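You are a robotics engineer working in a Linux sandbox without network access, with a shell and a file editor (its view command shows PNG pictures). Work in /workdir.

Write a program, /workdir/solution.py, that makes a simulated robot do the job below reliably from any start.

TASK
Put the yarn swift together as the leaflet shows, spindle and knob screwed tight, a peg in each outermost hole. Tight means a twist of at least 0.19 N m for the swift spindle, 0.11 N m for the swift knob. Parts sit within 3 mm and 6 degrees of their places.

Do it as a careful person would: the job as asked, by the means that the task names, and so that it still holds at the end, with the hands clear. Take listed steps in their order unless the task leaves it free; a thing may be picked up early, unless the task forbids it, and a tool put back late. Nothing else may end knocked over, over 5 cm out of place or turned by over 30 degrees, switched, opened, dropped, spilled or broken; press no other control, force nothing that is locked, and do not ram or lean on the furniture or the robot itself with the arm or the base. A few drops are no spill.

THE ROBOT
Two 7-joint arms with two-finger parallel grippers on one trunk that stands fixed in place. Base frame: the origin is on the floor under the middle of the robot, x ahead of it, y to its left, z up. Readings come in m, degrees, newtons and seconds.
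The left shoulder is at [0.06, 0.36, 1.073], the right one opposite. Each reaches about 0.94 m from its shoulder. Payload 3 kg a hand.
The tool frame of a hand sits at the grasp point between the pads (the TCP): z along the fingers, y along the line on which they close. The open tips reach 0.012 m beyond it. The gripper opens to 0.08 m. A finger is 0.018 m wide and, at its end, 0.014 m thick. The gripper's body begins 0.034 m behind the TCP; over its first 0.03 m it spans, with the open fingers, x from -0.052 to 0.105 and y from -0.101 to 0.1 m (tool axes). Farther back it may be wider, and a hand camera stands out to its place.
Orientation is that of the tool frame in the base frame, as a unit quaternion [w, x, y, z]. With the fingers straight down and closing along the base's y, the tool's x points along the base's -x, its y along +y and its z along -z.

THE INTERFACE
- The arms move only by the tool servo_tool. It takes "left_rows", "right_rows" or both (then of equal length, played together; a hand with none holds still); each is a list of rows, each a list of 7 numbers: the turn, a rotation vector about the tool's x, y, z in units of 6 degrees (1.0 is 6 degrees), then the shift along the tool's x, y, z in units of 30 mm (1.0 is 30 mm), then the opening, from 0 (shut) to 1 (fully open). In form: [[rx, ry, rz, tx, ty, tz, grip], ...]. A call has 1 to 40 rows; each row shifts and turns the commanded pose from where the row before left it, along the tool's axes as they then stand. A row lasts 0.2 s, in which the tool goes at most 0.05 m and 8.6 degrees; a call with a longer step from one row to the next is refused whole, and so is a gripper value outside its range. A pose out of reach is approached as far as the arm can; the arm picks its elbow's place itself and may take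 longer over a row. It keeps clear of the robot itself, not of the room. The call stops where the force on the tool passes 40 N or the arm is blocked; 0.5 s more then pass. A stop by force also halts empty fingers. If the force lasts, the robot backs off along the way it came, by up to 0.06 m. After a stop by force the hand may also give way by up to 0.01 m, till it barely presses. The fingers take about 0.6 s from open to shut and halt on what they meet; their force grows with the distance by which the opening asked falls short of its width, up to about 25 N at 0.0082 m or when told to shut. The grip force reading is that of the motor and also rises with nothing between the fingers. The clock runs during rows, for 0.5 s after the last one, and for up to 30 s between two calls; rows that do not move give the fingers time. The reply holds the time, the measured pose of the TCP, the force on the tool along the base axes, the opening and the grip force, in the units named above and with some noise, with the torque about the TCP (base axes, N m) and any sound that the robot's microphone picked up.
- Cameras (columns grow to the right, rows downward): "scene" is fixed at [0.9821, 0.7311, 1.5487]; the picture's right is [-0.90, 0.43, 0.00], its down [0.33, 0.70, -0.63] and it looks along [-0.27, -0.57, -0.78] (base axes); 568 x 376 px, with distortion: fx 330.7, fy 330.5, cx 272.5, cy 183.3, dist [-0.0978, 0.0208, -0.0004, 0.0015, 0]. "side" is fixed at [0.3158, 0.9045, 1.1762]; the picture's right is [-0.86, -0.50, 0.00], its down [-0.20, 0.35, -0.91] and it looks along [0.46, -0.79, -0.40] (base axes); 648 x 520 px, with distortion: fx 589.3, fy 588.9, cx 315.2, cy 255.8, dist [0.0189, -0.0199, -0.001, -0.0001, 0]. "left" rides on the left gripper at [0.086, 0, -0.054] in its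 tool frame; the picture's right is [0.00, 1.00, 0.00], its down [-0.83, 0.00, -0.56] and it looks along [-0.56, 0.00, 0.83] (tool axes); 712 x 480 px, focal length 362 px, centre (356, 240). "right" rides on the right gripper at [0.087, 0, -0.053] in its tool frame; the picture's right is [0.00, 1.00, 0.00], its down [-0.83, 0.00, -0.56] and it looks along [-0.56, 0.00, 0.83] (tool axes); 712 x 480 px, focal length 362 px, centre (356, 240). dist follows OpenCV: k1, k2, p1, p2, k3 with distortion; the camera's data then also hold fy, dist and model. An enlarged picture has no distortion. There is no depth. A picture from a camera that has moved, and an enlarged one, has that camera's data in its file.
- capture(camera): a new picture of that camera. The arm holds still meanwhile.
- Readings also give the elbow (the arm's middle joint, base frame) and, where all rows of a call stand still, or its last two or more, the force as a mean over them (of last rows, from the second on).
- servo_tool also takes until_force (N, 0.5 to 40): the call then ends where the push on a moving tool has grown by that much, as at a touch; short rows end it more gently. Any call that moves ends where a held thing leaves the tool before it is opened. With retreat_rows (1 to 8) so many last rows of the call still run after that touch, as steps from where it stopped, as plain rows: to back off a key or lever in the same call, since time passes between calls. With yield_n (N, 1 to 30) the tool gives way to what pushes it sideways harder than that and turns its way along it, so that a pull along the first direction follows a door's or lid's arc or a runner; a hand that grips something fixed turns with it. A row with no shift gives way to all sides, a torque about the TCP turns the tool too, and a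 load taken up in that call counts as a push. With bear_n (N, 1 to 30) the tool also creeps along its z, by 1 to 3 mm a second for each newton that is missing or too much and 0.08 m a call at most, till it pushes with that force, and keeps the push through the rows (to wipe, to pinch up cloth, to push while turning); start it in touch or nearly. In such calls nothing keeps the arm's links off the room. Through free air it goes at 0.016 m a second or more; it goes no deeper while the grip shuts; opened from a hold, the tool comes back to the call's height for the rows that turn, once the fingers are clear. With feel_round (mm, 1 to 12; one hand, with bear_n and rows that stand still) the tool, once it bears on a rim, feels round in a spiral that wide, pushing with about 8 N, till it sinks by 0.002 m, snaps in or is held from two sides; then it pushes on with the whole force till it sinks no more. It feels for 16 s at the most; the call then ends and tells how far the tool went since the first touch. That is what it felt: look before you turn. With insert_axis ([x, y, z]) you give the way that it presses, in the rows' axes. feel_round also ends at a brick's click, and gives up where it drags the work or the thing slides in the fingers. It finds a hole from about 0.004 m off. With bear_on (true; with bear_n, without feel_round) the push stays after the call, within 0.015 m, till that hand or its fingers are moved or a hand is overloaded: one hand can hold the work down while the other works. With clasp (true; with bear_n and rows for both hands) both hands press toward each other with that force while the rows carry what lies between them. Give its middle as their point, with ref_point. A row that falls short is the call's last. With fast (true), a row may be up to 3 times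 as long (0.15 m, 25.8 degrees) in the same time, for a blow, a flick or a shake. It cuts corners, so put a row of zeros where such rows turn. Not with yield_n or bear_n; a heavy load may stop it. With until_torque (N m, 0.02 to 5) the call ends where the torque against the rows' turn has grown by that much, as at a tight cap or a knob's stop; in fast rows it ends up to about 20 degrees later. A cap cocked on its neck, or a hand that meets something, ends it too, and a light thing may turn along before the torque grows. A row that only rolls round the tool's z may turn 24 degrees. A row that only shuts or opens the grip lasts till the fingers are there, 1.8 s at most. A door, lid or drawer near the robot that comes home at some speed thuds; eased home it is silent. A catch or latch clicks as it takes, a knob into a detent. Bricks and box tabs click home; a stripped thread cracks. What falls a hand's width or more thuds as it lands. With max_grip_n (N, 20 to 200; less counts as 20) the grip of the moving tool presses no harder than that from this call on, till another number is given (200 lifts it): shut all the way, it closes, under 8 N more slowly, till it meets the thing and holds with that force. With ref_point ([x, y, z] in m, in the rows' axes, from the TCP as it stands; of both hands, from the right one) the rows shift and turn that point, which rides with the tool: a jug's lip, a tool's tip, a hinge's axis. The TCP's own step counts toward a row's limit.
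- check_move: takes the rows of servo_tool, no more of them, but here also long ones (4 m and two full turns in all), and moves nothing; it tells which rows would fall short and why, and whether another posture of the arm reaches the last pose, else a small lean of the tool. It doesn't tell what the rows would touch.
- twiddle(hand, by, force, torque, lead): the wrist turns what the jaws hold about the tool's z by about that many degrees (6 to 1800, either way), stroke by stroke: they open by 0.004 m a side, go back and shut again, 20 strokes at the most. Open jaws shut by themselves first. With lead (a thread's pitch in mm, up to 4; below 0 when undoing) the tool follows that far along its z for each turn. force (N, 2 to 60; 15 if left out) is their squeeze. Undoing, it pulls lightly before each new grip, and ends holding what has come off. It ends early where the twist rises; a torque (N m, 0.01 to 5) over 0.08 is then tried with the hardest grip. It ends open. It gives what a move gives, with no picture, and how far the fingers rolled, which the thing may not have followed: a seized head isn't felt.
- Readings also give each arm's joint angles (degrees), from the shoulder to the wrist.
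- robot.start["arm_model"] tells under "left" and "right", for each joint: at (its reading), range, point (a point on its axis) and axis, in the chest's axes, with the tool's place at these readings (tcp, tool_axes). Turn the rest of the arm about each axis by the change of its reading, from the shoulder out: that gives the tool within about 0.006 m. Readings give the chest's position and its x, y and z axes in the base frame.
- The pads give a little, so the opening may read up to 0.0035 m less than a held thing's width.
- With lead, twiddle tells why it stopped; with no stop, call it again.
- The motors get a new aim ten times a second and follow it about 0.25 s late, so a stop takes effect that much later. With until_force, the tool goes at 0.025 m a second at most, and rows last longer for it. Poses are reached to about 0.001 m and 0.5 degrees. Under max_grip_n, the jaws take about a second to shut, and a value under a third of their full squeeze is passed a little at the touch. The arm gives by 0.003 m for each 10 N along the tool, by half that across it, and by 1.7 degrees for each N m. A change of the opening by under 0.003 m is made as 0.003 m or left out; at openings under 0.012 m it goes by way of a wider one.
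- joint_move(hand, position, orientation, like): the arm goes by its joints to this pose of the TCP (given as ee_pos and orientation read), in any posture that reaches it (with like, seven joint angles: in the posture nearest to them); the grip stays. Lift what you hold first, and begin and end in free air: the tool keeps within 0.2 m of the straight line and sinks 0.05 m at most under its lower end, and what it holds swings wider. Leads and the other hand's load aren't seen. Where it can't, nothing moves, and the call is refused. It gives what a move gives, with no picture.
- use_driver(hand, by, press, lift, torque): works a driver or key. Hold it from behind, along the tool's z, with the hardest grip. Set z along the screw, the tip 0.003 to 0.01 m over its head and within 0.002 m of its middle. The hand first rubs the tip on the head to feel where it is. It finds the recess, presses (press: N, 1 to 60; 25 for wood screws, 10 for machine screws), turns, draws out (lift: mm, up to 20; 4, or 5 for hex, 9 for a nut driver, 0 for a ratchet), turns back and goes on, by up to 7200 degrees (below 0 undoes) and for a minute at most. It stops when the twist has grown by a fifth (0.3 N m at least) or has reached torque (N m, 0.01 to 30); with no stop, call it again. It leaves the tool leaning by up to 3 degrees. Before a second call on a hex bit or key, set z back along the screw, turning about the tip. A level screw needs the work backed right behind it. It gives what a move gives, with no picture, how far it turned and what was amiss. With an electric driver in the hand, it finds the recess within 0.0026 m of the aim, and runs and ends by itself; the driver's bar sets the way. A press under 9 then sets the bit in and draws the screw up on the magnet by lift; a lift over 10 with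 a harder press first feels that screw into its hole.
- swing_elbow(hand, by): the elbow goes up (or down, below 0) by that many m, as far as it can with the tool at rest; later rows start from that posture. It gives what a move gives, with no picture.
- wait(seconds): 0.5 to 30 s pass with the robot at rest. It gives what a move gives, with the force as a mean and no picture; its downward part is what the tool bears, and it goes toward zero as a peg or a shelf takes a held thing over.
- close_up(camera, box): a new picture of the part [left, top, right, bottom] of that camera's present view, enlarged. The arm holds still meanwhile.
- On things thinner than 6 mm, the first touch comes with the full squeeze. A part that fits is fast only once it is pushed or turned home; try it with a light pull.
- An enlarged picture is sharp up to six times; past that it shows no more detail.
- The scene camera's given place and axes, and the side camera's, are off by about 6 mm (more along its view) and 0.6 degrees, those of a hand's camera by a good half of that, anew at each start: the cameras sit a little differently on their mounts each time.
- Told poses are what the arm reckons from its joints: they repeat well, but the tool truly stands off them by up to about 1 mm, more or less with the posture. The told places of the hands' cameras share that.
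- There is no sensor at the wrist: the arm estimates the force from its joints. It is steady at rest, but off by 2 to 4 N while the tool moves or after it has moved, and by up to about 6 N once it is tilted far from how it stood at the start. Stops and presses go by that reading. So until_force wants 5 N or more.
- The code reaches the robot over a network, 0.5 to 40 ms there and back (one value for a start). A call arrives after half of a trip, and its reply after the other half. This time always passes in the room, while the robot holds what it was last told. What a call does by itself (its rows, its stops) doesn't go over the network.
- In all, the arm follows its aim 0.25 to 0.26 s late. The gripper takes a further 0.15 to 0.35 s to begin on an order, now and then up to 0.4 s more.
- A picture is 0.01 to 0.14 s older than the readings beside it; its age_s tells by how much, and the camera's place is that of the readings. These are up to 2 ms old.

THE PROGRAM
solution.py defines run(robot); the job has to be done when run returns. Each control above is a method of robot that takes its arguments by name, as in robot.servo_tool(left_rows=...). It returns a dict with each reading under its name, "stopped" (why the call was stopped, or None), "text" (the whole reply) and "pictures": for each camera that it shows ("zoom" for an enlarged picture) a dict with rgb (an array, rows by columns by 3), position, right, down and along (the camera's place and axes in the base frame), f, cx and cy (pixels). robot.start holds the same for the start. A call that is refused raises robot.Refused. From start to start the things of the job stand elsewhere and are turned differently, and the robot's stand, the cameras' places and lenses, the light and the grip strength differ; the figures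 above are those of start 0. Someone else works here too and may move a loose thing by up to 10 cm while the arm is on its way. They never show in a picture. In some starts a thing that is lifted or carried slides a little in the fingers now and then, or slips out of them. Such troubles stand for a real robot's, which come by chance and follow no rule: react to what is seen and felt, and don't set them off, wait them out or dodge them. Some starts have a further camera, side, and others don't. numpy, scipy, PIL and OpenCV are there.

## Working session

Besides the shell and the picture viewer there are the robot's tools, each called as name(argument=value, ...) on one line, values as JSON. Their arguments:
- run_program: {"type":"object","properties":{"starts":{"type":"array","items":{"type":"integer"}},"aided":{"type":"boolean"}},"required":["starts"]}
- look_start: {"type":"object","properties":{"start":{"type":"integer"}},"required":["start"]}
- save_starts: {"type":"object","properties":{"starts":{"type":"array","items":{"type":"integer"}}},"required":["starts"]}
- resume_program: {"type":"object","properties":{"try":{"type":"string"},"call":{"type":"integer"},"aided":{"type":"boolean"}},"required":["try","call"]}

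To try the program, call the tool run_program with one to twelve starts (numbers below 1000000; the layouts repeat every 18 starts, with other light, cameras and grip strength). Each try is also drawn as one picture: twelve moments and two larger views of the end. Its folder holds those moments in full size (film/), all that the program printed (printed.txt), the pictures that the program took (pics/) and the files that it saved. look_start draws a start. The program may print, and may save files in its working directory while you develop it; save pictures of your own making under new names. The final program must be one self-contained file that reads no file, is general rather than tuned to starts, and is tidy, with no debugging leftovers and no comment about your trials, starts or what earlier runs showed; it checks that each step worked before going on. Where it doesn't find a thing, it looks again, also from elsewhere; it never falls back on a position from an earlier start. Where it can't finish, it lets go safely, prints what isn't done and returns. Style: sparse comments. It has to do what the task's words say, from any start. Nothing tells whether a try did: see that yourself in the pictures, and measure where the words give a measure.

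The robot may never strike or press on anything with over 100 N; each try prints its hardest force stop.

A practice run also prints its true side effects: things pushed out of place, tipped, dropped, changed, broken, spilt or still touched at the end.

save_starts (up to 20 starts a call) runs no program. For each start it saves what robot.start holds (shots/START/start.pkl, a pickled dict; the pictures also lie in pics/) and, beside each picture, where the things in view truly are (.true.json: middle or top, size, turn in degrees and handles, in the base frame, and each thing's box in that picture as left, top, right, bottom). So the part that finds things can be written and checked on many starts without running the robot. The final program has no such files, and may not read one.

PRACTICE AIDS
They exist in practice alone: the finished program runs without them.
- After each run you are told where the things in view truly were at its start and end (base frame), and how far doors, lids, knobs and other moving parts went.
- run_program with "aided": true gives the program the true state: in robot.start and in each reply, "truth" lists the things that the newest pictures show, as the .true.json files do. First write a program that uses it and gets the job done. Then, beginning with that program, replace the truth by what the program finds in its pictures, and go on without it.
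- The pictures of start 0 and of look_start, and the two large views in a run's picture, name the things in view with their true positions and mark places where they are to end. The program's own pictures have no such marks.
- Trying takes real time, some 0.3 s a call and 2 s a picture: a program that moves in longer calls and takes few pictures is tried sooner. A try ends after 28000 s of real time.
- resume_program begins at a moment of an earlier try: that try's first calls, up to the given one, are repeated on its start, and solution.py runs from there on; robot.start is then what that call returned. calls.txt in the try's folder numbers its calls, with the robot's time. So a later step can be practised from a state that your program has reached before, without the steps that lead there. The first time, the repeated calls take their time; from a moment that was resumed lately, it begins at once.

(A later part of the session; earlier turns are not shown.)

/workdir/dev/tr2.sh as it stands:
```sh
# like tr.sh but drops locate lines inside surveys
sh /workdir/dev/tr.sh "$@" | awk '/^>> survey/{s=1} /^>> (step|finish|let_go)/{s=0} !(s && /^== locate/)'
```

View /workdir/start0/pics/000_scene.png

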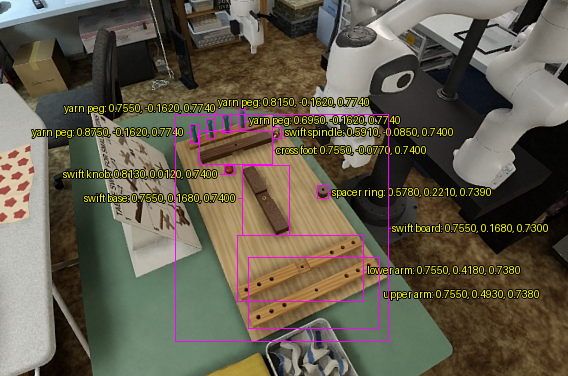

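```bash
cd /workdir; cat dev/tr.sh; for r in 025_start0 025_start7 025_start16 025_start11; do echo "#### $r"; grep -n -E '^(>> mate|!!|== route)' runs/$r/trace.txt | cut -c1-190 | grep -E 'arm|!!' ; done
```

```text
# usage: tr.sh RUN [from-call] [to-call] [v]
awk -v a=${2:-0} -v b=${3:-99999} -v v=${4:-0} '/^   [0-9]+ /{n=$1} n>=a && n<=b { if ($0 ~ /^   [0-9]+ /) { if (v || $0 ~ /stopped|went|crack|thud|click/) print } else print }' /workdir/runs/$1/trace.txt | grep -v "^== find\|^== calibrate\|^== hindrance" | sed -E 's/ +/ /g; s/\[ /[/g; s/^== (refit_load|misfit) base\[[^]]*\] h[^ ]* l[^ ]* (err\[[^]]*\] )?spin[^ ]*/== \1/; s/ cpu[0-9.]*//; s/servo_t //; s/stopped in row ([0-9]+) \((left|right) hand\): the force on the tool changed by as much as was asked.*/FORCE@\1/' | cut -c1-${W:-170}
#### 025_start0
150:!! mate: the foot has turned between the fingers
151:!! step: the foot has turned between the fingers
213:!! step: the foot was not found
265:!! step: the foot was not found
317:!! step: the foot was not found
#### 025_start7
452:== route  lower arm[756.2 417.8 738.7] h-0.0 l0.0 err[ 1.2 -0.2  0.7]  False -> left c2.6 grip[36.   0.   5.5] t0 roll-0 seat=True  cpu0.1
458:== route  lower arm[755.5 417.3 738.3] h0.1 l0.0 err[ 0.5 -0.7  0.3]  False -> left c1.6 grip[36.   0.   5.5] t0 roll0 seat=True  cpu0.2
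464:>> mate [246 t388.7]  left<lower arm[755.3 417.  792.2] h0.3 l0.5 err[ 0.3 -0.   0.2]> 
496:== route  upper arm[756.1 492.9 738.6] h-0.0 l0.0 err[ 1.1 -0.1  0.6]  False -> left c3.7 grip[50.   0.   5.5] t0 roll-0 seat=True  cpu0.2
501:== route  upper arm[755.  492.4 738.5] h0.1 l0.0 err[-0.  -0.6  0.5]  False -> left c2.5 grip[50.   0.   5.5] t0 roll0 seat=True  cpu0.1
507:>> mate [274 t420.2]  left<upper arm[755.  492.2 792.7] h0.2 l0.2 err[ 0.  -0.8 -0.3]> 
583:!! gauge: the knob has not stayed on the swift
584:!! screw: the knob has not stayed on the swift
585:!! step: the knob has not stayed on the swift
754:!! gauge: the swift is not where it was
755:!! screw: the swift is not where it was
756:!! step: the swift is not where it was
825:!! gauge: the swift is not where it was
826:!! screw: the swift is not where it was
827:!! step: the swift is not where it was
958:!! gauge: the peg has not stayed on the swift
959:!! step: the peg has not stayed on the swift
#### 025_start16
443:== route  lower arm[754.5 418.9 738.4] h0.2 l0.0 err[-0.5  0.9  0.4]  False -> left c5.0 grip[36.   0.   7.5] t0 roll0 seat=True  cpu0.1
448:== route  lower arm[754.7 418.6 737.8] h0.1 l0.0 err[-0.3  0.6 -0.2]  False -> left c4.1 grip[36.   0.   7.5] t0 roll0 seat=True  cpu0.2
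454:>> mate [246 t374.4]  left<lower arm[755.3 418.8 793.1] h-0.2 l0.3 err[-0.7  0.8  0.1]> 
486:== route  upper arm[855.1 482.1 738.1] h5.0 l0.0 err[0.1 1.1 0.1]  False -> left c3.8 grip[50.   0.   5.5] t0 roll-175 seat=True  cpu0.1
491:== route  upper arm[853.8 481.6 738. ] h4.9 l0.1 err[-1.2  0.6 -0. ]  False -> left c2.6 grip[50.   0.   5.5] t0 roll-175 seat=True  cpu0.1
497:>> mate [274 t411.2]  left<upper arm[852.7 481.6 792. ] h-175.0 l0.3 err[-1.3  0.6 -0. ]> 
545:!! mate: the upper arm is not to be seen between the fingers
546:!! step: the upper arm is not to be seen between the fingers
602:== route  upper arm[762.3 -82.7 738.4] h170.4 l0.0 err[0.3 0.3 0.4]  False -> left c6.4 grip[-90.8   0.    7.3] t-25 roll-10 seat=True  cpu0.2
629:== route  upper arm[761.7 -82.4 738.2] h170.5 l0.0 err[-0.3  0.6  0.2]  False -> left c5.4 grip[-90.8   0.    7.3] t-25 roll-9 seat=True  cpu0.2
635:>> mate [343 t527.7]  left<upper arm[761.5 -82.4 792.7] h-9.8 l0.2 err[-0.5  0.6 -0.3]> 
641:!! mate: the upper arm is not to be seen between the fingers
642:!! step: the upper arm is not to be seen between the fingers
693:== route  upper arm[753.1 -81.9 738.8] h-10.1 l0.7 err[-0.9  0.1  0.8]  False -> right c6.8 grip[71.1  0.   7.2] t34 roll170 seat=True  cpu0.2
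698:== route  upper arm[752.6 -82.8 739. ] h-10.1 l0.7 err[-1.4 -0.8  1. ]  False -> right c5.6 grip[71.1  0.   7.2] t34 roll170 seat=True  cpu0.2
704:>> mate [379 t582.5]  right<upper arm[752.4 -82.4 792.9] h170.2 l0.2 err[-1.6  0.6  0.9]> 
728:!! mate: the swift is not where it was
729:!! step: the swift is not where it was
781:== route  upper arm[751.8 -83.2 738.5] h169.6 l0.5 err[-0.2 -0.2  0.5]  False -> left c5.4 grip[-70.8   0.    7.3] t-25 roll-10 seat=True  cpu0.1
808:== route  upper arm[751.7 -82.8 738.7] h169.8 l0.4 err[-0.3  0.2  0.7]  False -> left c4.4 grip[-70.8   0.    7.3] t-25 roll-10 seat=True  cpu0.2
814:>> mate [430 t673.6]  left<upper arm[751.5 -81.5 793.5] h-10.1 l0.3 err[-0.5  0.5  0.5]> 
821:!! mate: the swift is not where it was
822:!! step: the swift is not where it was
#### 025_start11
349:!! gauge: the swift is not where it was
350:!! screw: the swift is not where it was
351:!! step: the swift is not where it was
425:!! gauge: the swift is not where it was
426:!! screw: the swift is not where it was
427:!! step: the swift is not where it was
586:== route  lower arm[753.5 420.5 737.9] h0.2 l0.0 err[-1.5  2.5 -0.1]  False -> left c2.7 grip[-36.    0.    5.5] t0 roll0 seat=True  cpu0.1
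591:== route  lower arm[755.3 418.3 738.2] h0.2 l0.1 err[0.3 0.3 0.2]  False -> left c1.7 grip[-36.    0.    5.5] t0 roll0 seat=True  cpu0.1
597:>> mate [320 t491.3]  left<lower arm[754.  418.4 792.6] h0.1 l0.4 err[-1.   0.4  0.6]> 
631:== route  upper arm[753.4 495.5 737.5] h0.2 l0.0 err[-1.6  2.5 -0.5]  False -> left c3.9 grip[50.   0.   5.5] t0 roll0 seat=True  cpu0.1
636:== route  upper arm[755.2 492.9 738.4] h0.2 l0.0 err[ 0.2 -0.1  0.4]  False -> left c2.6 grip[50.   0.   5.5] t0 roll0 seat=True  cpu0.1
642:>> mate [350 t540.6]  left<upper arm[754.8 492.9 792.8] h0.0 l0.3 err[-0.2 -0.1  0.8]> 
718:!! gauge: the knob has not stayed on the swift
719:!! screw: the knob has not stayed on the swift
720:!! step: the knob has not stayed on the swift
878:!! gauge: the swift is not where it was
879:!! screw: the swift is not where it was
880:!! step: the swift is not where it was
```

```bash
cd /workdir; W=210 sh dev/tr2.sh 025_start7 246 302 v | grep -v 'captur\|close_u'; echo; echo "#### 16"; W=210 sh dev/tr2.sh 025_start16 246 310 v | grep -v 'captur\|close_u'
```

```text
 246 L4 p[791.3,417.2,797.8] F[1.4,-0.2,-1.0] M[0.08,0.26,-0.14] w31.7/30.8 q[13,56,-24,78,25,51,-17] t388.7 | 
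>> mate [246 t388.7] left<lower arm[755.3 417. 792.2] h0.3 l0.5 err[0.3 -0. 0.2]> 
 247 L12 p[762.6,203.0,851.4] F[1.3,0.3,-0.9] M[0.0,0.29,-0.07] w31.7/30.7 q[40,52,-37,82,34,57,73] t391.8 | 
 248 L1 p[762.6,203.1,851.4] F[1.3,0.3,-0.9] M[0.01,0.29,-0.1] w31.7/30.9 q[40,53,-37,82,34,57,73] t392.5 | 
== refit_load left<lower arm[754.9 167.5 846.3] h77.6 l0.6 err[-0.1 -0.5 0.3]> -> 0.7961 held[0.3 -0.1 -0.1][0.1 0.6 0. ]
== refit base[755.3 168.1 740.1] h77.8 l0.1 err[0.3 0.1 0.1] spin0.0 5 -> 0.9148
 251 L2 p[763.0,203.7,837.7] F[1.8,0.1,-1.0] M[0.07,0.33,0.04] w31.7/31.0 q[40,54,-36,82,35,56,73] t394.6 | 
 252 L1 p[763.2,203.7,834.6] F[1.5,0.2,-1.6] M[0.07,0.31,0.07] w31.7/31.3 q[40,54,-36,82,35,55,73] t395.4 | 
 253 L1 p[763.2,203.8,834.6] F[1.5,0.2,-1.7] M[0.07,0.3,0.08] w31.7/30.7 q[40,54,-36,82,35,55,73] t396.1 | 
== refit_load left<lower arm[755.8 168.2 829.2] h78.0 l0.1 err[0.8 0.2 0.2]> -> 0.7729 held[0.3 -0.1 -0.1][0. 0.6 0. ]
== refit base[755.5 168. 740.1] h77.8 l0.1 err[0.5 -0. 0.1] spin0.0 5 -> 0.9285
 256 L2 p[763.2,203.4,829.7] F[1.5,0.6,0.4] M[0.0,0.3,0.08] w31.7/31.6 q[39,55,-36,82,35,55,73] t398.4 | 
 257 L1 p[763.6,203.9,827.9] F[1.4,0.0,0.1] M[0.0,0.26,0.06] w31.7/30.1 q[39,55,-36,81,35,56,73] t399.1 | 
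 258 L20 p[763.2,204.3,799.8] F[1.8,0.9,1.6] M[-0.01,0.29,0.17] w31.7/30.8 q[39,58,-36,81,38,53,72] t403.7 until_force=6 | 
 259 L1 p[763.2,204.1,800.0] F[1.7,0.9,1.6] M[0.0,0.3,0.16] w31.7/30.5 q[39,58,-36,81,38,53,72] t404.4 | 
== refit_load left<lower arm[755.5 168.3 794.9] h77.8 l0.1 err[0.5 -0.7 0.9]> -> 0.7349 held[0.6 -0.1 -0.4][-0.1 0.3 -0. ]
== refit base[754.5 168. 739.8] h77.8 l0.4 err[-0.5 0. -0.2] spin0.0 5 -> 0.8722
 262 L2 p[763.3,204.1,800.0] F[1.5,0.8,1.9] M[-0.06,0.3,0.16] w43.7/0.1 q[39,58,-36,81,38,53,72] t406.6 | 
 263 L4 p[763.0,204.3,854.5] F[0.8,-0.5,0.0] M[0.08,0.18,-0.1] w43.7/0.0 q[41,53,-38,82,35,57,73] t408.0 | 
 264 L1 p[762.9,204.1,854.9] F[1.1,0.2,0.3] M[0.01,0.21,-0.13] w43.7/0.2 q[41,52,-38,82,35,57,73] t408.7 | 
== refit base[754.9 168.1 739.9] h77.7 l0.1 err[-0.1 0.1 -0.1] spin0.0 5 -> 0.8673
== gauge left lower arm[755.1 168.6 794.3] h77.8 l0.0 err[0.1 -0.4 0.3] -> (0.0005601 0.0003395 0.175)
>> step [266 t408.7] 
>> fetch [266 t408.7] upper arm[756.1 492.9 738.6] h-0.0 l0.0 err[1.1 -0.1 0.6] 
== route upper arm[756.1 492.9 738.6] h-0.0 l0.0 err[1.1 -0.1 0.6] False -> left c3.7 grip[50. 0. 5.5] t0 roll-0 seat=True
 267 L12 p[806.6,493.2,800.8] F[2.3,-0.3,0.5] M[-0.01,0.36,0.05] w43.7/0.0 q[5,61,-23,67,24,56,-21] t412.7 | 
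 268 L1 p[806.5,492.9,800.9] F[2.3,-0.4,0.7] M[-0.01,0.37,0.05] w43.7/0.0 q[5,61,-23,68,24,56,-21] t413.5 | 
== locate upper arm[755. 492.4 738.5] h0.1 l0.0 err[-0. -0.6 0.5] 0.93
== route upper arm[755. 492.4 738.5] h0.1 l0.0 err[-0. -0.6 0.5] False -> left c2.5 grip[50. 0. 5.5] t0 roll0 seat=True
 270 L2 p[805.3,492.4,773.9] F[0.7,0.3,0.0] M[-0.01,0.23,0.03] w43.7/0.1 q[5,64,-24,66,26,55,-21] t414.9 | 
 271 L6 p[805.0,492.3,751.9] F[2.3,-0.6,1.3] M[0.02,0.4,0.13] w43.7/0.1 q[5,67,-23,64,27,54,-21] t416.6 until_force=8 | 
 272 L2 p[804.9,492.9,743.8] F[0.1,-1.2,1.6] M[0.19,0.12,0.22] w43.7/0.1 q[5,67,-23,65,27,52,-22] t417.5 until_force=8 | 
 273 L2 p[805.0,492.9,743.8] F[1.0,-1.0,0.7] M[0.21,0.09,0.13] w32.0/31.0 q[5,67,-23,65,27,52,-22] t418.9 | 
 274 L4 p[805.0,492.4,798.2] F[2.1,0.5,-1.0] M[-0.09,0.24,-0.12] w32.0/31.1 q[6,61,-24,68,25,56,-21] t420.2 | 
>> mate [274 t420.2] left<upper arm[755. 492.2 792.7] h0.2 l0.2 err[0. -0.8 -0.3]> 
 275 L17 p[803.4,157.2,842.7] F[0.8,-0.1,-0.4] M[-0.02,0.25,-0.09] w32.0/31.0 q[27,59,-20,63,19,61,-5] t424.1 | 
 276 L1 p[803.4,157.4,842.7] F[0.8,0.0,-0.5] M[-0.02,0.22,-0.07] w32.0/30.9 q[27,59,-20,63,19,61,-5] t424.9 | 
== refit_load left<upper arm[754.8 167.8 837.8] h-12.2 l0.4 err[-0.2 -0.2 0.8]> -> 0.7547 held[-0.3 -0.1 -0.3][0.2 0.5 -0.1]
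== refit base[755.2 168.4 739.4] h77.7 l0.4 err[0.2 0.4 -0.6] spin0.1 5 -> 0.8432
 279 L2 p[803.0,158.5,828.7] F[0.3,0.2,-0.7] M[0.02,0.08,0.01] w32.0/31.3 q[28,60,-21,64,21,58,-6] t427.0 | 
 280 L1 p[804.0,157.9,825.4] F[0.3,1.5,-1.4] M[-0.17,0.14,-0.02] w32.0/31.3 q[28,61,-21,64,21,58,-6] t427.7 | 
 281 L1 p[804.0,157.9,825.3] F[0.4,1.4,-1.4] M[-0.17,0.15,-0.04] w32.0/31.4 q[28,61,-21,64,21,58,-6] t428.4 | 
== refit_load left<upper arm[755.5 168.3 819.9] h-12.2 l0.3 err[-0.5 -0.7 0.9]> -> 0.7957 held[-0.3 -0.1 -0.3][0.2 0.5 -0.1]
== refit base[755.3 167.8 739.7] h77.8 l0.1 err[0.3 -0.2 -0.3] spin0.0 5 -> 0.8792
 284 L2 p[803.7,156.8,820.3] F[1.5,0.9,-2.0] M[-0.03,0.3,-0.03] w32.0/31.4 q[28,61,-21,64,21,58,-6] t430.5 | 
 285 L1 p[803.4,158.6,820.1] F[1.7,0.9,-1.2] M[0.01,0.28,-0.03] w32.0/31.0 q[28,61,-21,64,21,58,-6] t431.2 | 
 286 L15 p[803.8,156.7,799.5] F[0.7,-0.1,0.8] M[0.06,0.18,0.13] w32.0/31.0 q[28,64,-20,62,21,58,-6] t434.7 until_force=6 | 
 287 L1 p[803.7,156.7,799.5] F[1.3,-0.1,1.3] M[0.08,0.21,0.14] w32.0/31.3 q[28,64,-20,62,21,58,-6] t435.5 | 
== refit_load left<upper arm[755. 167.2 794.5] h-12.3 l0.6 err[0. -0.8 0.5]> -> 0.9482 held[-0.2 -0. -0.4][0.9 0.5 -0.1]
== refit base[755.3 167.9 739.7] h77.8 l0.1 err[0.3 -0.1 -0.3] spin-0.2 5 -> 0.8429
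 290 L2 p[803.8,156.8,798.3] F[1.0,-0.6,0.5] M[0.09,0.18,0.16] w43.9/0.0 q[28,64,-20,62,21,58,-6] t437.7 | 
 291 L4 p[803.3,156.9,853.0] F[0.1,-1.3,0.4] M[0.19,0.14,-0.06] w43.9/0.0 q[28,58,-21,64,20,61,-5] t439.0 | 
 292 L1 p[803.4,156.8,853.2] F[0.1,-1.4,0.6] M[0.18,0.15,-0.06] w43.9/0.0 q[28,58,-21,64,20,61,-5] t439.8 | 
== refit base[755.2 167.9 740.6] h77.7 l0.3 err[0.2 -0.1 0.6] spin-0.1 5 -> 0.819
== gauge left upper arm[755.4 167.5 794.5] h-12.4 l0.8 err[0.4 -0.5 0.5] -> (0.0007387 -0.0001938 0.9435)
>> step [294 t439.8] 
>> fetch [294 t439.8] knob[606. 17.9 740. ] h40.2 l0.0 err[3. 0.9 0. ] 
== route knob[606. 17.9 740. ] h40.2 l0.0 err[3. 0.9 0. ] False -> left c1.4 grip[-0. 0. 4.5] t0 roll-15 seat=True
 295 L9 p[606.2,17.4,799.7] F[0.7,0.9,0.8] M[-0.14,0.21,0.1] w40.8/0.1 q[51,41,-20,104,21,38,4] t443.2 | 
 296 L1 p[606.4,17.5,799.8] F[0.7,0.8,0.8] M[-0.12,0.22,0.09] w40.8/0.0 q[51,41,-20,104,21,38,4] t443.9 | 
== locate knob[604.3 16.3 739.5] h44.2 l0.0 err[1.3 -0.7 -0.5] 0.93
== route knob[604.3 16.3 739.5] h44.2 l0.0 err[1.3 -0.7 -0.5] False -> left c0.4 grip[-0. 0. 4.5] t0 roll-15 seat=True
 298 L2 p[604.9,16.6,774.9] F[0.4,-0.2,0.2] M[0.19,0.18,-0.01] w40.8/0.0 q[50,44,-19,103,22,37,4] t445.3 | 
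 299 L6 p[603.8,15.9,751.9] F[1.9,0.3,0.1] M[0.02,0.32,0.11] w40.8/0.1 q[49,47,-17,102,23,34,3] t447.0 until_force=8 | 
 300 L2 p[604.5,16.8,744.1] F[0.7,-0.5,1.6] M[0.13,0.19,0.14] w40.8/0.1 q[49,48,-17,102,23,34,3] t447.9 until_force=8 | 
 301 L2 p[604.4,16.6,744.1] F[0.5,-0.5,1.7] M[0.12,0.2,0.12] w28.3/31.3 q[49,48,-17,102,23,34,3] t449.6 | 
 302 L4 p[603.4,16.1,798.8] F[2.3,1.3,-0.1] M[-0.17,0.39,-0.04] w28.3/31.0 q[51,41,-19,104,20,38,5] t451.0 | 
>> mate [302 t451.0] left<knob[603.4 16.1 794.2] h-14.9 l0.3 err[1.4 -0.9 -0.8]> 

#### 16
 246 L4 p[790.8,418.6,800.6] F[-0.8,0.6,-2.7] M[-0.07,-0.02,-0.23] w31.7/35.0 q[4,54,-12,78,12,49,-11] t374.4 | 
>> mate [246 t374.4] left<lower arm[755.3 418.8 793.1] h-0.2 l0.3 err[-0.7 0.8 0.1]> 
 247 L13 p[755.0,211.1,853.5] F[0.5,0.1,-3.1] M[0.09,0.21,-0.04] w31.7/35.1 q[32,47,-25,86,24,52,83] t377.6 | 
 248 L1 p[755.0,211.3,853.2] F[0.4,0.3,-3.1] M[0.07,0.19,-0.02] w31.7/35.1 q[32,47,-25,86,23,52,83] t378.3 | 
== refit_load left<lower arm[751.4 176. 845.9] h84.4 l0.6 err[-0.6 1. -1.1]> -> 0.7172 held[-0.6 0.1 0.2][0.2 0.4 -0.3]
== refit base[752.2 175.2 739.3] h84.4 l0.1 err[0.2 1.2 -0.7] spin0.0 5 -> 0.8875
 251 L2 p[755.7,210.2,839.8] F[-1.2,0.4,-2.7] M[0.03,-0.05,-0.16] w31.7/34.5 q[32,48,-25,86,23,51,84] t380.5 | 
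 252 L2 p[755.3,210.5,835.1] F[-0.5,-0.2,-3.1] M[0.11,0.04,-0.02] w31.5/34.8 q[32,49,-25,86,23,51,83] t381.5 | 
 253 L1 p[755.4,210.5,835.3] F[-0.3,-0.2,-3.1] M[0.11,0.05,-0.02] w31.5/35.2 q[32,49,-25,86,23,51,83] t382.2 | 
== refit_load left<lower arm[751.6 175.8 823.6] h83.8 l3.0 err[-0.4 0.8 -0.4]> -> 0.6868 held[-0.6 0. 2.4][0.2 -2.5 -0.1]
== refit base[751.7 175.1 738.9] h84.2 l0.2 err[-0.3 1.1 -1.1] spin0.0 5 -> 0.9132
 256 L1 p[755.6,210.0,833.9] F[-1.1,1.1,-3.3] M[0.0,-0.02,0.0] w31.5/35.2 q[30,48,-23,86,26,51,82] t384.5 | 
 257 L1 p[755.5,209.6,831.0] F[-0.1,1.6,-3.1] M[-0.08,0.07,-0.01] w31.5/35.5 q[30,49,-24,86,25,51,82] t385.3 | 
 258 L20 p[755.1,210.4,803.7] F[0.5,0.4,-1.5] M[-0.19,-0.02,0.15] w31.5/34.7 q[29,51,-22,86,27,48,81] t389.8 until_force=6 | 
 259 L1 p[755.2,210.4,803.7] F[-0.6,1.6,-1.1] M[-0.21,0.0,0.09] w31.5/34.5 q[29,51,-22,85,27,48,81] t390.5 | 
== refit_load left<lower arm[751.7 175.1 793.8] h84.3 l0.3 err[-0.3 1.1 -0.2]> -> 0.7076 held[-0.6 -0. 2.4][0.1 -2.5 -0.1]
== refit base[752. 175.1 738.9] h84.2 l0.3 err[-0. 1.1 -1.1] spin0.0 5 -> 0.8407
 262 L2 p[755.2,210.4,803.7] F[-0.7,1.9,-0.8] M[-0.19,0.0,0.09] w43.7/0.1 q[29,51,-22,85,27,48,81] t393.0 | 
 263 L4 p[754.9,210.8,858.7] F[0.4,1.1,-1.0] M[0.01,0.17,-0.19] w43.7/0.1 q[32,46,-25,87,26,53,82] t394.3 | 
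 264 L1 p[755.0,210.9,858.4] F[0.4,1.2,-1.0] M[0.01,0.15,-0.19] w43.7/0.1 q[32,46,-25,87,26,53,82] t395.1 | 
== refit base[751.7 175. 739.3] h84.2 l0.1 err[-0.3 1. -0.7] spin0.0 5 -> 0.7589
== gauge left lower arm[751.2 175.5 793.8] h84.3 l0.2 err[-0.8 1.5 -0.2] -> (0.0007251 0.0004615 0.2929)
>> step [266 t395.1] 
>> fetch [266 t395.1] upper arm[855.1 482.1 738.1] h5.0 l0.0 err[0.1 1.1 0.1] 
== route upper arm[855.1 482.1 738.1] h5.0 l0.0 err[0.1 1.1 0.1] False -> left c3.8 grip[50. 0. 5.5] t0 roll-175 seat=True
 267 L35 p[804.8,477.6,797.5] F[-0.7,-1.0,-0.7] M[0.09,-0.03,-0.12] w43.7/0.0 q[-21,59,18,69,-19,54,-175] t403.7 | 
 268 L1 p[804.4,477.8,797.6] F[-0.9,-0.8,-0.4] M[0.05,-0.03,-0.09] w43.7/0.1 q[-21,59,18,70,-19,54,-175] t404.5 | 
== locate upper arm[853.8 481.6 738. ] h4.9 l0.1 err[-1.2 0.6 -0. ] 0.88
== route upper arm[853.8 481.6 738. ] h4.9 l0.1 err[-1.2 0.6 -0. ] False -> left c2.6 grip[50. 0. 5.5] t0 roll-175 seat=True
 270 L2 p[804.2,477.3,773.6] F[-0.8,0.5,-1.4] M[0.05,0.06,-0.08] w43.7/0.0 q[-21,62,17,69,-20,52,-175] t405.8 | 
 271 L6 p[803.5,477.4,750.9] F[0.1,1.4,-1.0] M[-0.1,0.14,-0.03] w43.7/0.1 q[-20,65,17,67,-20,51,-175] t407.6 until_force=8 | 
 272 L2 p[804.6,477.3,744.3] F[-0.3,0.9,1.3] M[-0.08,0.0,0.0] w43.7/0.0 q[-20,66,17,66,-20,51,-175] t408.5 until_force=8 | 
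 273 L2 p[804.8,477.4,743.9] F[-0.3,1.9,-0.5] M[-0.21,0.03,-0.07] w32.0/34.8 q[-20,66,17,66,-20,51,-175] t409.9 | 
 274 L4 p[803.7,477.3,798.1] F[-1.1,0.5,-3.2] M[-0.03,0.09,-0.14] w32.0/34.8 q[-21,59,18,69,-19,54,-175] t411.2 | 
>> mate [274 t411.2] left<upper arm[852.7 481.6 792. ] h-175.0 l0.3 err[-1.3 0.6 -0. ]> 
 275 L17 p[701.6,180.3,842.2] F[-0.7,-0.9,-3.2] M[0.07,0.03,-0.09] w32.0/34.7 q[-6,40,24,100,-22,45,-157] t415.3 | 
 276 L1 p[701.6,180.3,842.1] F[-0.7,-0.9,-3.3] M[0.09,0.04,-0.1] w32.0/34.8 q[-6,40,24,100,-22,45,-157] t416.1 | 
== refit_load left<upper arm[751.6 175.1 836.4] h174.0 l0.4 err[-0.4 1.1 -0.6]> -> 0.6909 held[0.3 0. 0.4][0.1 -0.1 0.2]
== refit base[750.7 174.5 739.1] h84.1 l0.4 err[-1.3 0.5 -0.9] spin0.2 5 -> 0.7277
 279 L2 p[701.1,179.3,829.1] F[-0.6,0.8,-2.1] M[-0.05,0.06,0.11] w32.0/35.4 q[-6,42,24,99,-22,44,-157] t418.2 | 
 280 L1 p[701.2,179.5,825.9] F[-0.8,2.4,-1.6] M[-0.22,0.07,0.05] w32.0/34.7 q[-6,42,24,99,-22,44,-156] t418.9 | 
 281 L1 p[701.2,179.7,825.8] F[-0.8,2.5,-1.7] M[-0.22,0.08,0.03] w32.0/35.0 q[-6,42,24,99,-22,44,-156] t419.7 | 
== refit_load left<upper arm[751.2 174.8 819.5] h174.5 l0.4 err[0.2 0.8 -0.5]> -> 0.6655 held[0.3 0. 0.4][0.3 -0.1 0.2]
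== refit base[751. 176.5 739.4] h84.1 l0.3 err[-1. 2.5 -0.6] spin-1.0 5 -> 0.6204
 284 L2 p[701.7,182.4,821.4] F[0.6,1.0,-2.9] M[-0.05,0.15,-0.02] w32.0/35.2 q[-6,42,24,99,-23,43,-158] t421.8 | 
 285 L1 p[700.8,182.8,819.9] F[0.5,1.7,-3.1] M[-0.13,0.17,-0.08] w32.0/35.2 q[-6,43,24,99,-23,44,-158] t422.6 | 
 286 L14 p[702.0,182.2,809.2] F[-0.4,0.8,-1.2] M[-0.02,0.03,-0.07] w32.0/35.3 q[-6,44,23,99,-24,42,-157] t425.1 until_force=6 | FORCE@10
 287 L2 p[702.5,180.5,795.8] F[0.0,0.4,0.4] M[-0.01,0.11,0.02] w32.0/35.5 q[-5,45,22,100,-25,38,-156] t430.1 bear_n=8 feel_round=2 | the left tool went since the first touch: [0.0002,-0.0018,-0.013] | stopped i
 288 L3 p[702.0,180.3,799.2] F[-0.4,1.1,-1.4] M[-0.03,0.02,-0.14] w32.0/35.3 q[-5,45,23,98,-24,42,-157] t431.2 until_force=6 | 
 289 L1 p[702.1,180.4,799.3] F[-0.6,1.1,-1.4] M[-0.05,0.02,-0.15] w32.0/35.0 q[-5,45,23,98,-24,42,-157] t431.9 | 
== refit_load left<upper arm[752. 174.4 797. ] h173.2 l3.7 err[0. 0.4 -0. ]> -> 0.7979 held[0. 0. 0.1][-0. 3.8 0. ]
== refit base[750.8 173.4 740.2] h84.1 l0.5 err[-1.2 -0.6 0.2] spin-1.8 5 -> 0.6081
 292 L3 p[701.9,180.9,834.0] F[-0.8,0.2,-2.1] M[0.05,0.11,-0.07] w32.0/34.9 q[-6,41,24,99,-23,45,-158] t434.1 | 
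 293 L1 p[702.0,181.0,833.9] F[-0.8,0.2,-1.9] M[0.05,0.1,-0.07] w32.0/34.5 q[-6,41,24,99,-23,45,-158] t434.8 | 
== refit_load left<upper arm[751.9 175. 831.5] h173.2 l3.9 err[-0.1 0. -0.5]> -> 0.6679 held[-0. 0. 0.2][0.1 4. 0. ]
== refit base[750.3 172. 739.4] h84.1 l0.3 err[-1.7 -2. -0.6] spin-0.8 5 -> 0.7424
 296 L1 p[701.4,177.9,830.0] F[0.9,1.9,-2.0] M[-0.19,0.25,-0.07] w32.0/34.7 q[-6,44,25,95,-21,50,-159] t436.6 | 
 297 L2 p[700.9,177.2,825.2] F[-0.4,1.8,-2.5] M[-0.11,0.07,0.06] w32.0/34.9 q[-6,44,25,95,-21,50,-159] t437.6 | 
 298 L1 p[700.9,177.3,824.8] F[-0.4,1.7,-2.6] M[-0.11,0.09,0.06] w32.0/34.8 q[-6,44,25,95,-21,50,-159] t438.3 | 
== refit_load left<upper arm[750.5 171.5 818.8] h173.3 l0.3 err[-0.5 0.5 -0.2]> -> 0.6408 held[0. 0. 0.2][0.3 3.9 0. ]
== refit base[750.2 171.5 739.1] h84.1 l0.4 err[-1.8 -2.5 -0.9] spin-0.8 5 -> 0.785
 301 L2 p[701.2,177.3,821.5] F[0.6,0.8,-2.5] M[-0.07,0.15,0.03] w32.0/35.0 q[-6,45,25,94,-21,51,-159] t440.4 | 
 302 L1 p[700.9,177.6,818.7] F[0.4,0.2,-2.2] M[0.0,0.11,0.03] w32.0/34.6 q[-6,45,25,95,-22,50,-159] t441.1 | 
 303 L14 p[700.9,177.1,815.7] F[-0.3,1.9,-1.8] M[-0.15,-0.01,-0.04] w32.0/35.1 q[-6,45,25,95,-22,48,-158] t442.9 until_force=6 | FORCE@6
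 304 L2 p[701.5,177.3,799.9] F[0.4,1.7,-0.9] M[-0.19,0.03,-0.01] w32.0/34.9 q[-4,44,22,102,-27,36,-153] t447.9 bear_n=8 feel_round=2 | the left tool went since the first touch: [0.0,0.0002,-0.0152] | stopped in
 305 L2 p[701.1,177.7,801.3] F[-1.5,1.7,-2.2] M[0.0,0.1,-0.02] w32.0/34.8 q[-5,45,23,98,-24,42,-156] t449.1 until_force=6 | FORCE@2
 306 L2 p[700.7,178.6,798.3] F[4.1,-1.5,4.8] M[-0.12,0.08,-0.13] w32.0/35.1 q[-6,45,24,99,-27,41,-159] t466.2 bear_n=8 feel_round=2 | the left tool went since the first touch: [-0.0007,0.0006,-0.0027]
 307 L2 p[700.3,178.1,799.1] F[0.2,0.7,-1.7] M[0.07,0.1,-0.15] w32.0/35.2 q[-6,46,25,98,-26,43,-159] t467.2 until_force=6 | FORCE@2
 308 L1 p[700.2,177.9,798.9] F[0.3,1.3,-1.6] M[0.08,0.09,-0.13] w32.0/35.2 q[-6,46,25,98,-26,43,-159] t467.9 | 
== refit_load left<upper arm[746.6 169.8 805.4] h170.2 l13.9 err[-2.4 0.8 -0.6]> -> 0.4874 held[-2.7 0. 0.3][0.2 14.6 0.1]
!! mate: the upper arm is not to be seen between the fingers
!! step: the upper arm is not to be seen between the fingers
>> let_go [310 t467.9] 
>> put_back [310 t467.9] left<upper arm[746.6 169.8 805.4] h170.2 l13.9 err[-2.4 0.8 -0.6]>
>> lay_down [310 t467.9] left<upper arm[746.6 169.8 805.4] h170.2 l13.9 err[-2.4 0.8 -0.6]> 
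```

```bash
cd /workdir; cat dev/t16.py; cat dev/t20.py; python3 dev/t20.py 025_start16:283:refit 025_start16:278:refit
```

```text
exec(open('/workdir/dev/off.py').read())
ims=[]
for a in sys.argv[1:]:
    run,n,name=a.split(':'); s=snap(run,int(n),name)
    if name=='refit_load':
        print(s.scene.refit_load(s.arm,s.views)); s.part.T=s.views[0].tool@s.arm.held; ps=[s.part]
    elif name=='locate': print(locate(s.part,s.views,s.scene.parts())); ps=[s.part]
    else: print(s.scene.refit(s.views)); ps=s.scene.stand+s.scene.rotor
    ims.append(draw(s.views[-1],ps,s.scene.parts(),1))
while len(ims)%2: ims.append(ims[0]*0)
cv2.imwrite('view/s.png',np.vstack([np.hstack([i[:470,:700] for i in ims[k:k+2]]) for k in range(0,len(ims),2)]))
exec(open('/workdir/dev/off.py').read())
ims=[]
for a in sys.argv[1:]:
    run,n,name=a.split(':'); s=snap(run,int(n),name)
    if name=='refit_load':
        print(s.scene.refit_load(s.arm,s.views),s.scene.refit(s.views)); s.part.T=s.views[0].tool@s.arm.held; ps=[s.part]+s.scene.stand+s.scene.rotor
    elif name=='locate': print(locate(s.part,s.views,s.scene.parts())); ps=[s.part]
    else: print(s.scene.refit(s.views)); ps=s.scene.stand+s.scene.rotor
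    ims+=[draw(v,ps,s.scene.parts(),1) for v in s.views]
while len(ims)%2: ims.append(ims[0]*0)
cv2.imwrite('view/s.png',np.vstack([np.hstack([i[:470,:700] for i in ims[k:k+2]]) for k in range(0,len(ims),2)]))
0.6204164070513575
0.7277224445323103
```

View /workdir/view/s.png

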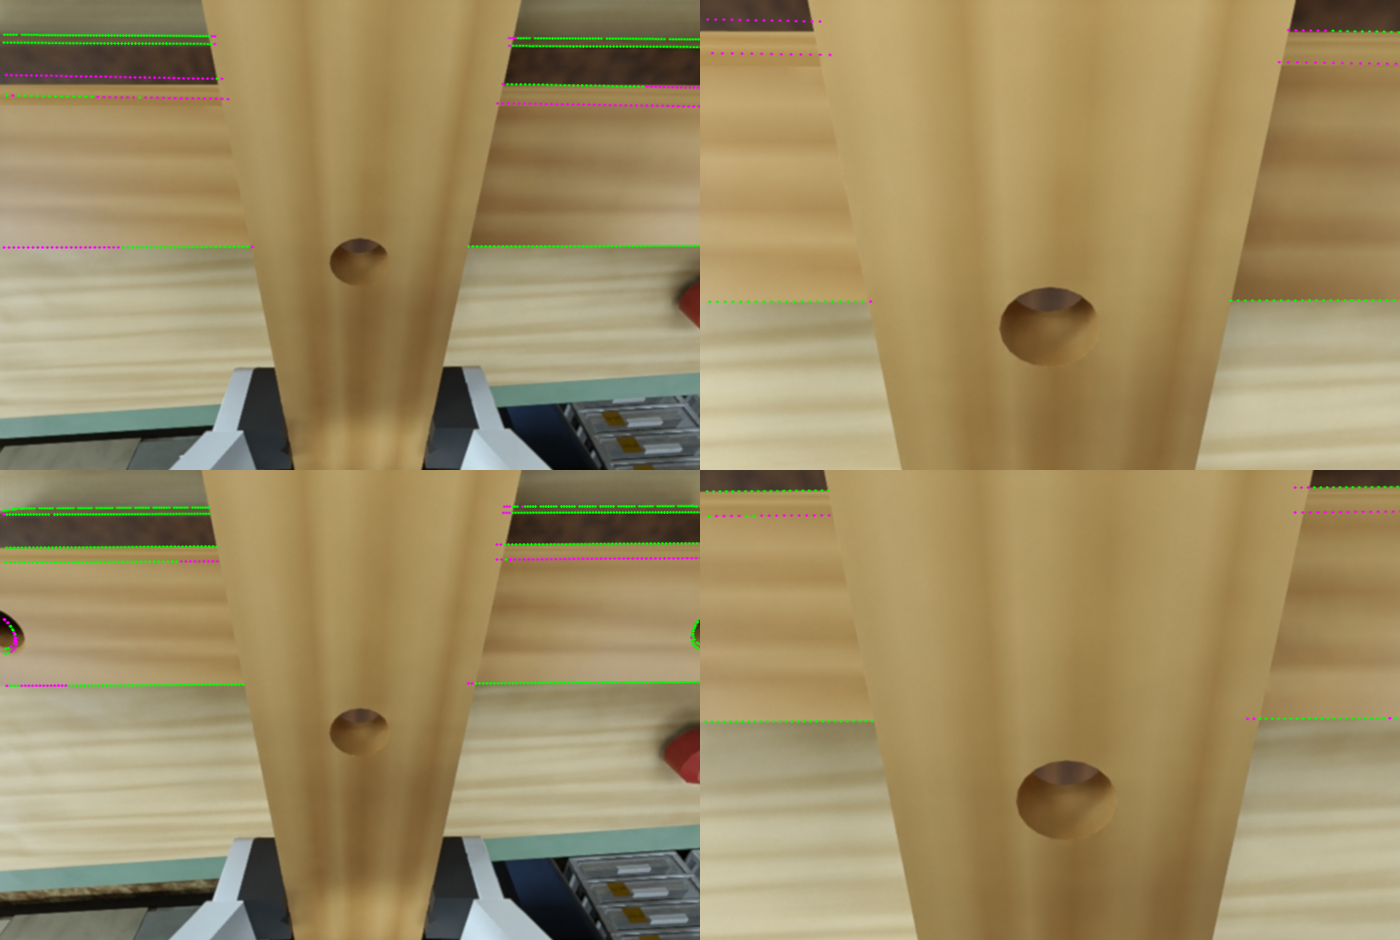

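```bash
cd /workdir; W=190 sh dev/tr2.sh 025_start7 314 480 v | grep -v 'captur\|close_u' | grep -E 'until_torque|gauge|twist_on|>>|!!|refit base' | sed -E 's/q\[[^]]*\]//' | head -70
```

```text
== refit base[754.7 167.9 739.7] h77.7 l0.1 err[-0.3 -0.1 -0.3] spin-0.1 5 -> 0.8336
>> screw [317 t463.6] left<knob[755.1 168.1 820.9] h77.8 l0.4 err[1.1 2.1 -1.1]> knob[755.1 168.1 820.9] h77.8 l0.4 err[1.1 2.1 -1.1] 
 319 L32 p[755.1,168.8,824.0] F[-2.9,3.7,2.4] M[-0.19,0.21,0.06] w28.3/31.7  t472.6 until_torque=0.3 | 
== twist_on left<knob[753.6 169.1 819.2] h-177.4 l0.6 err[-1.4 0.1 -1.8]> knob[753.6 169.1 819.2] h-177.4 l0.6 err[-1.4 0.1 -1.8] 255 8 0.002 -> 255.3
== refit base[755. 168.7 739.8] h77.3 l0.2 err[-0. -0.3 -0.2] spin0.1 5 -> 0.844
!! gauge: the knob has not stayed on the swift
!! screw: the knob has not stayed on the swift
!! step: the knob has not stayed on the swift
>> let_go [325 t478.9] 
>> survey [327 t482.3] 
== refit base[756.2 169.5 740.4] h77.2 l0.0 err[1.2 0.5 0.4] spin0.1 20 -> 0.8978
== refit base[756.2 169.6 740.4] h77.2 l0.0 err[1.2 0.6 0.4] spin0.0 -> 0.8994
>> step [344 t507.0] 
== refit base[754.9 169.3 739.8] h77.2 l0.4 err[-0.1 0.3 -0.2] spin0.1 5 -> 0.815
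== gauge left knob[755.3 169.2 820.9] h-88.9 l0.9 err[0.3 0.2 -0.1] -> (0.0008714 0.006084 0.7932)
>> screw [353 t522.4] left knob[755.3 169.2 820.9] h-88.9 l0.9 err[0.3 0.2 -0.1] 
 356 L32 p[755.4,168.8,824.5] F[-2.8,0.2,3.5] M[-0.09,0.17,0.05] w28.3/31.4  t532.3 until_torque=0.3 | 
== twist_on left knob[755.3 169.2 820.9] h-88.9 l0.9 err[0.3 0.2 0.9] 255 8 0.002 -> 255.1
== refit base[755. 168.7 739.8] h77.3 l0.3 err[-0. -0.3 -0.2] spin0.1 5 -> 0.8465
== gauge left knob[755. 168.7 820.1] h16.0 l1.0 err[0. -0.3 0.1] -> (0.0003521 0.005254 1.245)
 368 L32 p[755.3,168.8,823.3] F[2.3,0.1,3.4] M[0.03,0.24,0.04] w28.3/31.3  t551.7 until_torque=0.3 | 
== twist_on left knob[755. 168.7 820.1] h16.0 l1.0 err[0. -0.3 1.1] 255 8 0.002 -> 255.2
== refit base[754.7 169.5 739.8] h77.2 l0.3 err[-0.3 0.5 -0.2] spin0.2 5 -> 0.8394
== gauge left knob[755.6 170.3 818.9] h120.7 l0.3 err[0.6 1.3 -0.1] -> (0.001559 0.004015 0.4616)
 378 L32 p[753.5,169.5,823.1] F[-4.6,1.2,5.5] M[-0.06,0.29,0.02] w29.1/31.1  t569.2 until_torque=0.3 | 
== twist_on left knob[755.6 170.3 818.9] h120.7 l0.3 err[0.6 1.3 -0.1] 255 8 0.002 -> 255.1
== refit base[754.7 169.4 739.7] h77.0 l0.2 err[-0.3 0.4 -0.3] spin0.1 5 -> 0.8536
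== gauge left knob[755.4 171.2 817.7] h-133.7 l0.8 err[0.4 2.2 -1.3] -> (0.002079 0.002966 0.7392)
 389 L32 p[754.0,170.8,821.1] F[-6.1,-0.1,2.9] M[0.23,0.01,0.01] w29.1/30.8  t588.3 until_torque=0.3 | 
== twist_on left knob[755.4 171.2 817.7] h-133.7 l0.8 err[-0.6 0.2 -0.3] 255 8 0.002 -> 255.1
== refit base[755.3 171.3 739.8] h76.1 l0.3 err[-0.7 0.3 -0.2] spin0.3 5 -> 0.8201
== gauge left knob[756.3 173.1 816.9] h-30.6 l1.1 err[0.3 2.1 -1.1] -> (0.002388 0.002116 0.956)
 400 L32 p[754.3,171.8,820.9] F[-5.2,-0.1,7.2] M[0.08,0.15,-0.04] w28.6/31.5  t608.4 until_torque=0.3 | 
== twist_on left knob[756.3 173.1 816.9] h-30.6 l1.1 err[0.3 2.1 -0.1] 255 8 0.002 -> 255.2
== refit base[756. 171.5 739.9] h76.1 l0.2 err[0. 0.5 -0.1] spin0.2 5 -> 0.8536
== gauge left knob[756.9 173.3 816.4] h75.7 l0.7 err[0.9 2.3 -0.6] -> (0.002165 0.001445 0.5712)
 410 L32 p[756.2,174.4,820.3] F[-4.9,1.6,4.5] M[-0.02,0.07,0.02] w28.3/30.9  t626.3 until_torque=0.3 | 
== twist_on left knob[756.9 173.3 816.4] h75.7 l0.7 err[-1.1 -1.7 -0.6] 255 8 0.002 -> 254.9
== refit base[757.1 174.8 739.6] h75.0 l0.3 err[-0.9 -0.2 -0.4] spin0.3 5 -> 0.7844
== gauge left knob[757.6 175.8 816.3] h180.0 l2.9 err[-0.4 0.8 -0.7] -> (0.00149 0.001754 2.745)
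 420 L32 p[756.5,175.1,820.2] F[-3.1,1.1,5.1] M[0.07,0.28,0.07] w28.3/30.5  t643.6 until_torque=0.3 | 
== twist_on left knob[757.6 175.8 816.3] h180.0 l2.9 err[0.6 0.8 0.3] 255 8 0.002 -> 255.1
== refit base[757.1 175.1 739.7] h75.0 l0.2 err[0.1 0.1 -0.3] spin0.2 5 -> 0.8484
== gauge left knob[757.7 176.7 814.7] h-74.4 l0.8 err[0.7 1.7 -1.3] -> (0.001977 4.955e-05 0.785)
 430 L32 p[756.5,175.5,818.7] F[-5.1,0.2,4.1] M[0.05,0.28,0.03] w28.3/30.7  t661.1 until_torque=0.3 | 
== twist_on left knob[757.7 176.7 814.7] h-74.4 l0.8 err[-0.3 0.7 -0.3] 255 8 0.002 -> 254.9
== refit base[757.5 175.9 739.5] h74.7 l0.3 err[-0.5 -0.1 -0.5] spin0.2 5 -> 0.7728
== gauge left knob[758.5 178. 813.7] h30.5 l1.1 err[0.5 2. -1.3] -> (0.002623 -0.0008483 1.023)
 439 L32 p[759.3,177.6,816.5] F[1.1,-0.4,2.2] M[0.07,0.12,-0.12] w28.3/31.2  t675.0 until_torque=0.3 | stopped in row 13 (left hand): the torque grew by the amount ask
== twist_on left knob[758.5 178. 813.7] h30.5 l1.1 err[1.5 -1. -1.3] 255 8 0.002 -> 99.2
== refit base[758.7 175.3 739.9] h75.0 l0.1 err[1.7 -3.7 -0.1] spin-10.0 5 -> 0.1903
!! gauge: the swift is not where it was
!! screw: the swift is not where it was
!! step: the swift is not where it was
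>> let_go [445 t679.5] 
>> survey [447 t682.6] 
== refit base[767.1 184.3 740.7] h64.7 l0.0 spin-15.2 20 -> 0.422
== refit base[769. 184.3 740.5] h62.1 l0.1 spin-13.2 -> 0.4159
== refit base[765.5 156. 739.7] h64.4 l0.0 spin79.7 20 -> 0.3575
== refit base[766. 158. 739.5] h64.9 l0.0 spin77.1 -> 0.3379
== refit base[765.5 156.1 739.7] h64.5 l0.0 spin-10.3 20 -> 0.366
== refit base[765.7 156.6 739.6] h64.4 l0.0 spin-16.3 -> 0.3696
== refit base[767.2 184.2 740.6] h64.7 l0.1 spin75.0 20 -> 0.4165
== refit base[770.5 183.8 740. ] h62.7 l0.0 spin74.0 -> 0.3885
== refit base[758.1 180.4 740.3] h53.3 l0.0 spin-0.7 20 -> 0.8573
== refit base[758. 180.3 740.4] h53.3 l0.0 spin-0.7 -> 0.87
>> step [464 t706.4] 
== refit base[757. 179. 739.9] h53.5 l0.2 err[0. 0. -0.1] spin-0.9 5 -> 0.84
== gauge left knob[756.9 179.2 815.4] h-69.4 l0.7 err[-0.1 0.2 0.4] -> (0.0004765 0.0005317 0.5596)
>> screw [472 t723.5] left knob[756.9 179.2 815.4] h-69.4 l0.7 err[-0.1 0.2 0.4] 
```

```bash
cd /workdir; W=200 sh dev/tr2.sh 025_start7 480 560 v | grep -v 'captur\|close_u' | sed -E 's/q\[[^]]*\]//' | sed -n '/fetch.*peg/,$p' | head -50
```

```text
>> fetch [531 t801.8] peg[696. -161.9 774.5] h-0.1 l0.7 err[1. 0.1 0.5] 
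== route peg[696. -161.9 774.5] h-0.1 l0.7 err[1. 0.1 0.5] False -> right c2.0 grip[0. 0. 20.] t0 roll0 seat=True
 532 L13 p[472.3,441.8,1030.0] F[1.2,0.1,0.7] M[0.08,0.27,-0.09] w41.3/0.1  t805.2 | 
 533 L1 p[470.5,440.6,1028.8] F[2.5,-0.2,1.4] M[0.14,0.4,-0.1] w41.3/0.0  t805.9 | 
 534 R13 p[695.2,-161.3,849.4] F[0.3,-1.8,0.1] M[0.19,-0.02,-0.18] w26.3/0.0  t809.8 | 
 535 R1 p[695.1,-161.4,849.2] F[0.2,-1.8,0.0] M[0.2,-0.02,-0.17] w26.3/0.0  t810.6 | 
== locate peg[696.6 -162.2 773.4] h-0.1 l0.5 err[1.6 -0.2 -0.6] 0.96
== route peg[696.6 -162.2 773.4] h-0.1 l0.5 err[1.6 -0.2 -0.6] False -> right c1.1 grip[0. 0. 20.] t0 roll0 seat=True
 537 R2 p[697.3,-162.1,823.1] F[0.2,-1.9,-1.4] M[0.36,-0.12,-0.08] w26.3/0.0  t812.1 | 
 538 R6 p[696.5,-162.4,802.2] F[-0.8,-1.4,1.7] M[0.3,-0.31,-0.03] w26.3/0.1  t813.8 until_force=8 | 
 539 R3 p[696.0,-162.3,794.2] F[-0.4,-0.7,-0.5] M[0.12,0.09,-0.17] w26.3/0.1  t815.0 until_force=8 | 
 540 R2 p[696.1,-162.3,794.2] F[-0.4,-0.8,-0.4] M[0.13,0.09,-0.16] w13.3/31.0  t816.5 | 
 541 R4 p[696.7,-161.8,848.4] F[-1.0,-1.5,0.5] M[0.08,-0.2,-0.39] w13.3/31.7  t817.8 | 
>> mate [541 t817.8] right<peg[697.1 -161.8 827.6] h0.5 l0.4 err[2.1 0.2 -0.4]> 
 542 R17 p[596.9,190.0,894.4] F[-0.9,0.4,0.6] M[0.03,-0.26,-0.32] w13.3/31.0  t821.9 | 
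 543 R1 p[596.8,189.8,893.9] F[-1.4,0.4,1.0] M[0.02,-0.29,-0.28] w13.3/31.1  t822.7 | 
== refit_load right<peg[599.2 189.9 875.9] h-0.2 l7.1 err[3.2 -0.1 1.9]> -> 0.7668 held[-4.8 0. -1.8][0. 7.1 -0. ]
== refit base[756.9 178.8 740.3] h2.7 l0.1 err[0.9 -0.2 0.3] spin-6.7 5 -> 0.8917
 546 R2 p[592.2,190.8,879.5] F[-0.3,0.4,-1.5] M[0.07,-0.14,-0.15] w13.3/31.3  t824.3 | 
 547 R2 p[590.3,191.1,874.6] F[-1.0,-0.5,-1.5] M[0.12,-0.24,-0.04] w13.3/31.0  t825.2 | 
 548 R1 p[590.6,190.9,874.6] F[-1.2,-0.7,-1.7] M[0.14,-0.29,-0.04] w13.3/31.0  t826.0 | 
== refit_load right<peg[595.3 190.8 857.2] h-0.2 l0.9 err[3.3 -0.2 2.2]> -> 0.8003 held[-5.2 0.1 -2. ][0.1 7.7 -0. ]
== refit base[756.7 178.8 739.8] h2.7 l0.1 err[0.7 -0.2 -0.2] spin-6.7 5 -> 0.9052
 551 R2 p[590.6,190.9,870.8] F[-2.2,0.8,-0.7] M[0.02,-0.35,-0.18] w13.3/31.0  t827.6 | 
 552 R1 p[590.8,191.6,867.8] F[-1.6,-0.8,0.3] M[0.22,-0.14,-0.15] w13.3/31.1  t828.4 | 
 553 R10 p[590.8,190.5,855.9] F[-1.1,-2.0,4.2] M[0.36,0.07,-0.08] w13.3/31.1  t830.9 until_force=6 | 
 554 R1 p[590.9,190.8,855.5] F[-0.7,-1.9,2.9] M[0.38,-0.02,-0.13] w13.3/31.0  t831.6 | 
== refit_load right<peg[595.3 190.7 837.8] h-0.2 l1.9 err[2.3 0.7 2.8]> -> 0.8185 held[-4. 0. -1.7][0. 5.8 0. ]
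== refit base[757. 178.8 739.9] h2.6 l0.2 err[1. -0.2 -0.1] spin-6.7 5 -> 0.7276
 557 R2 p[590.8,190.5,854.1] F[1.5,-1.5,0.6] M[0.19,0.21,-0.15] w26.3/0.0  t833.4 | heard: thud
 558 R4 p[591.2,189.7,909.6] F[-1.2,-0.8,-0.1] M[0.07,-0.03,-0.26] w26.3/0.1  t834.7 | heard: thud
 559 R1 p[591.3,189.6,909.2] F[-1.2,-0.9,-0.1] M[0.07,-0.03,-0.27] w26.3/0.1  t835.5 | 
```

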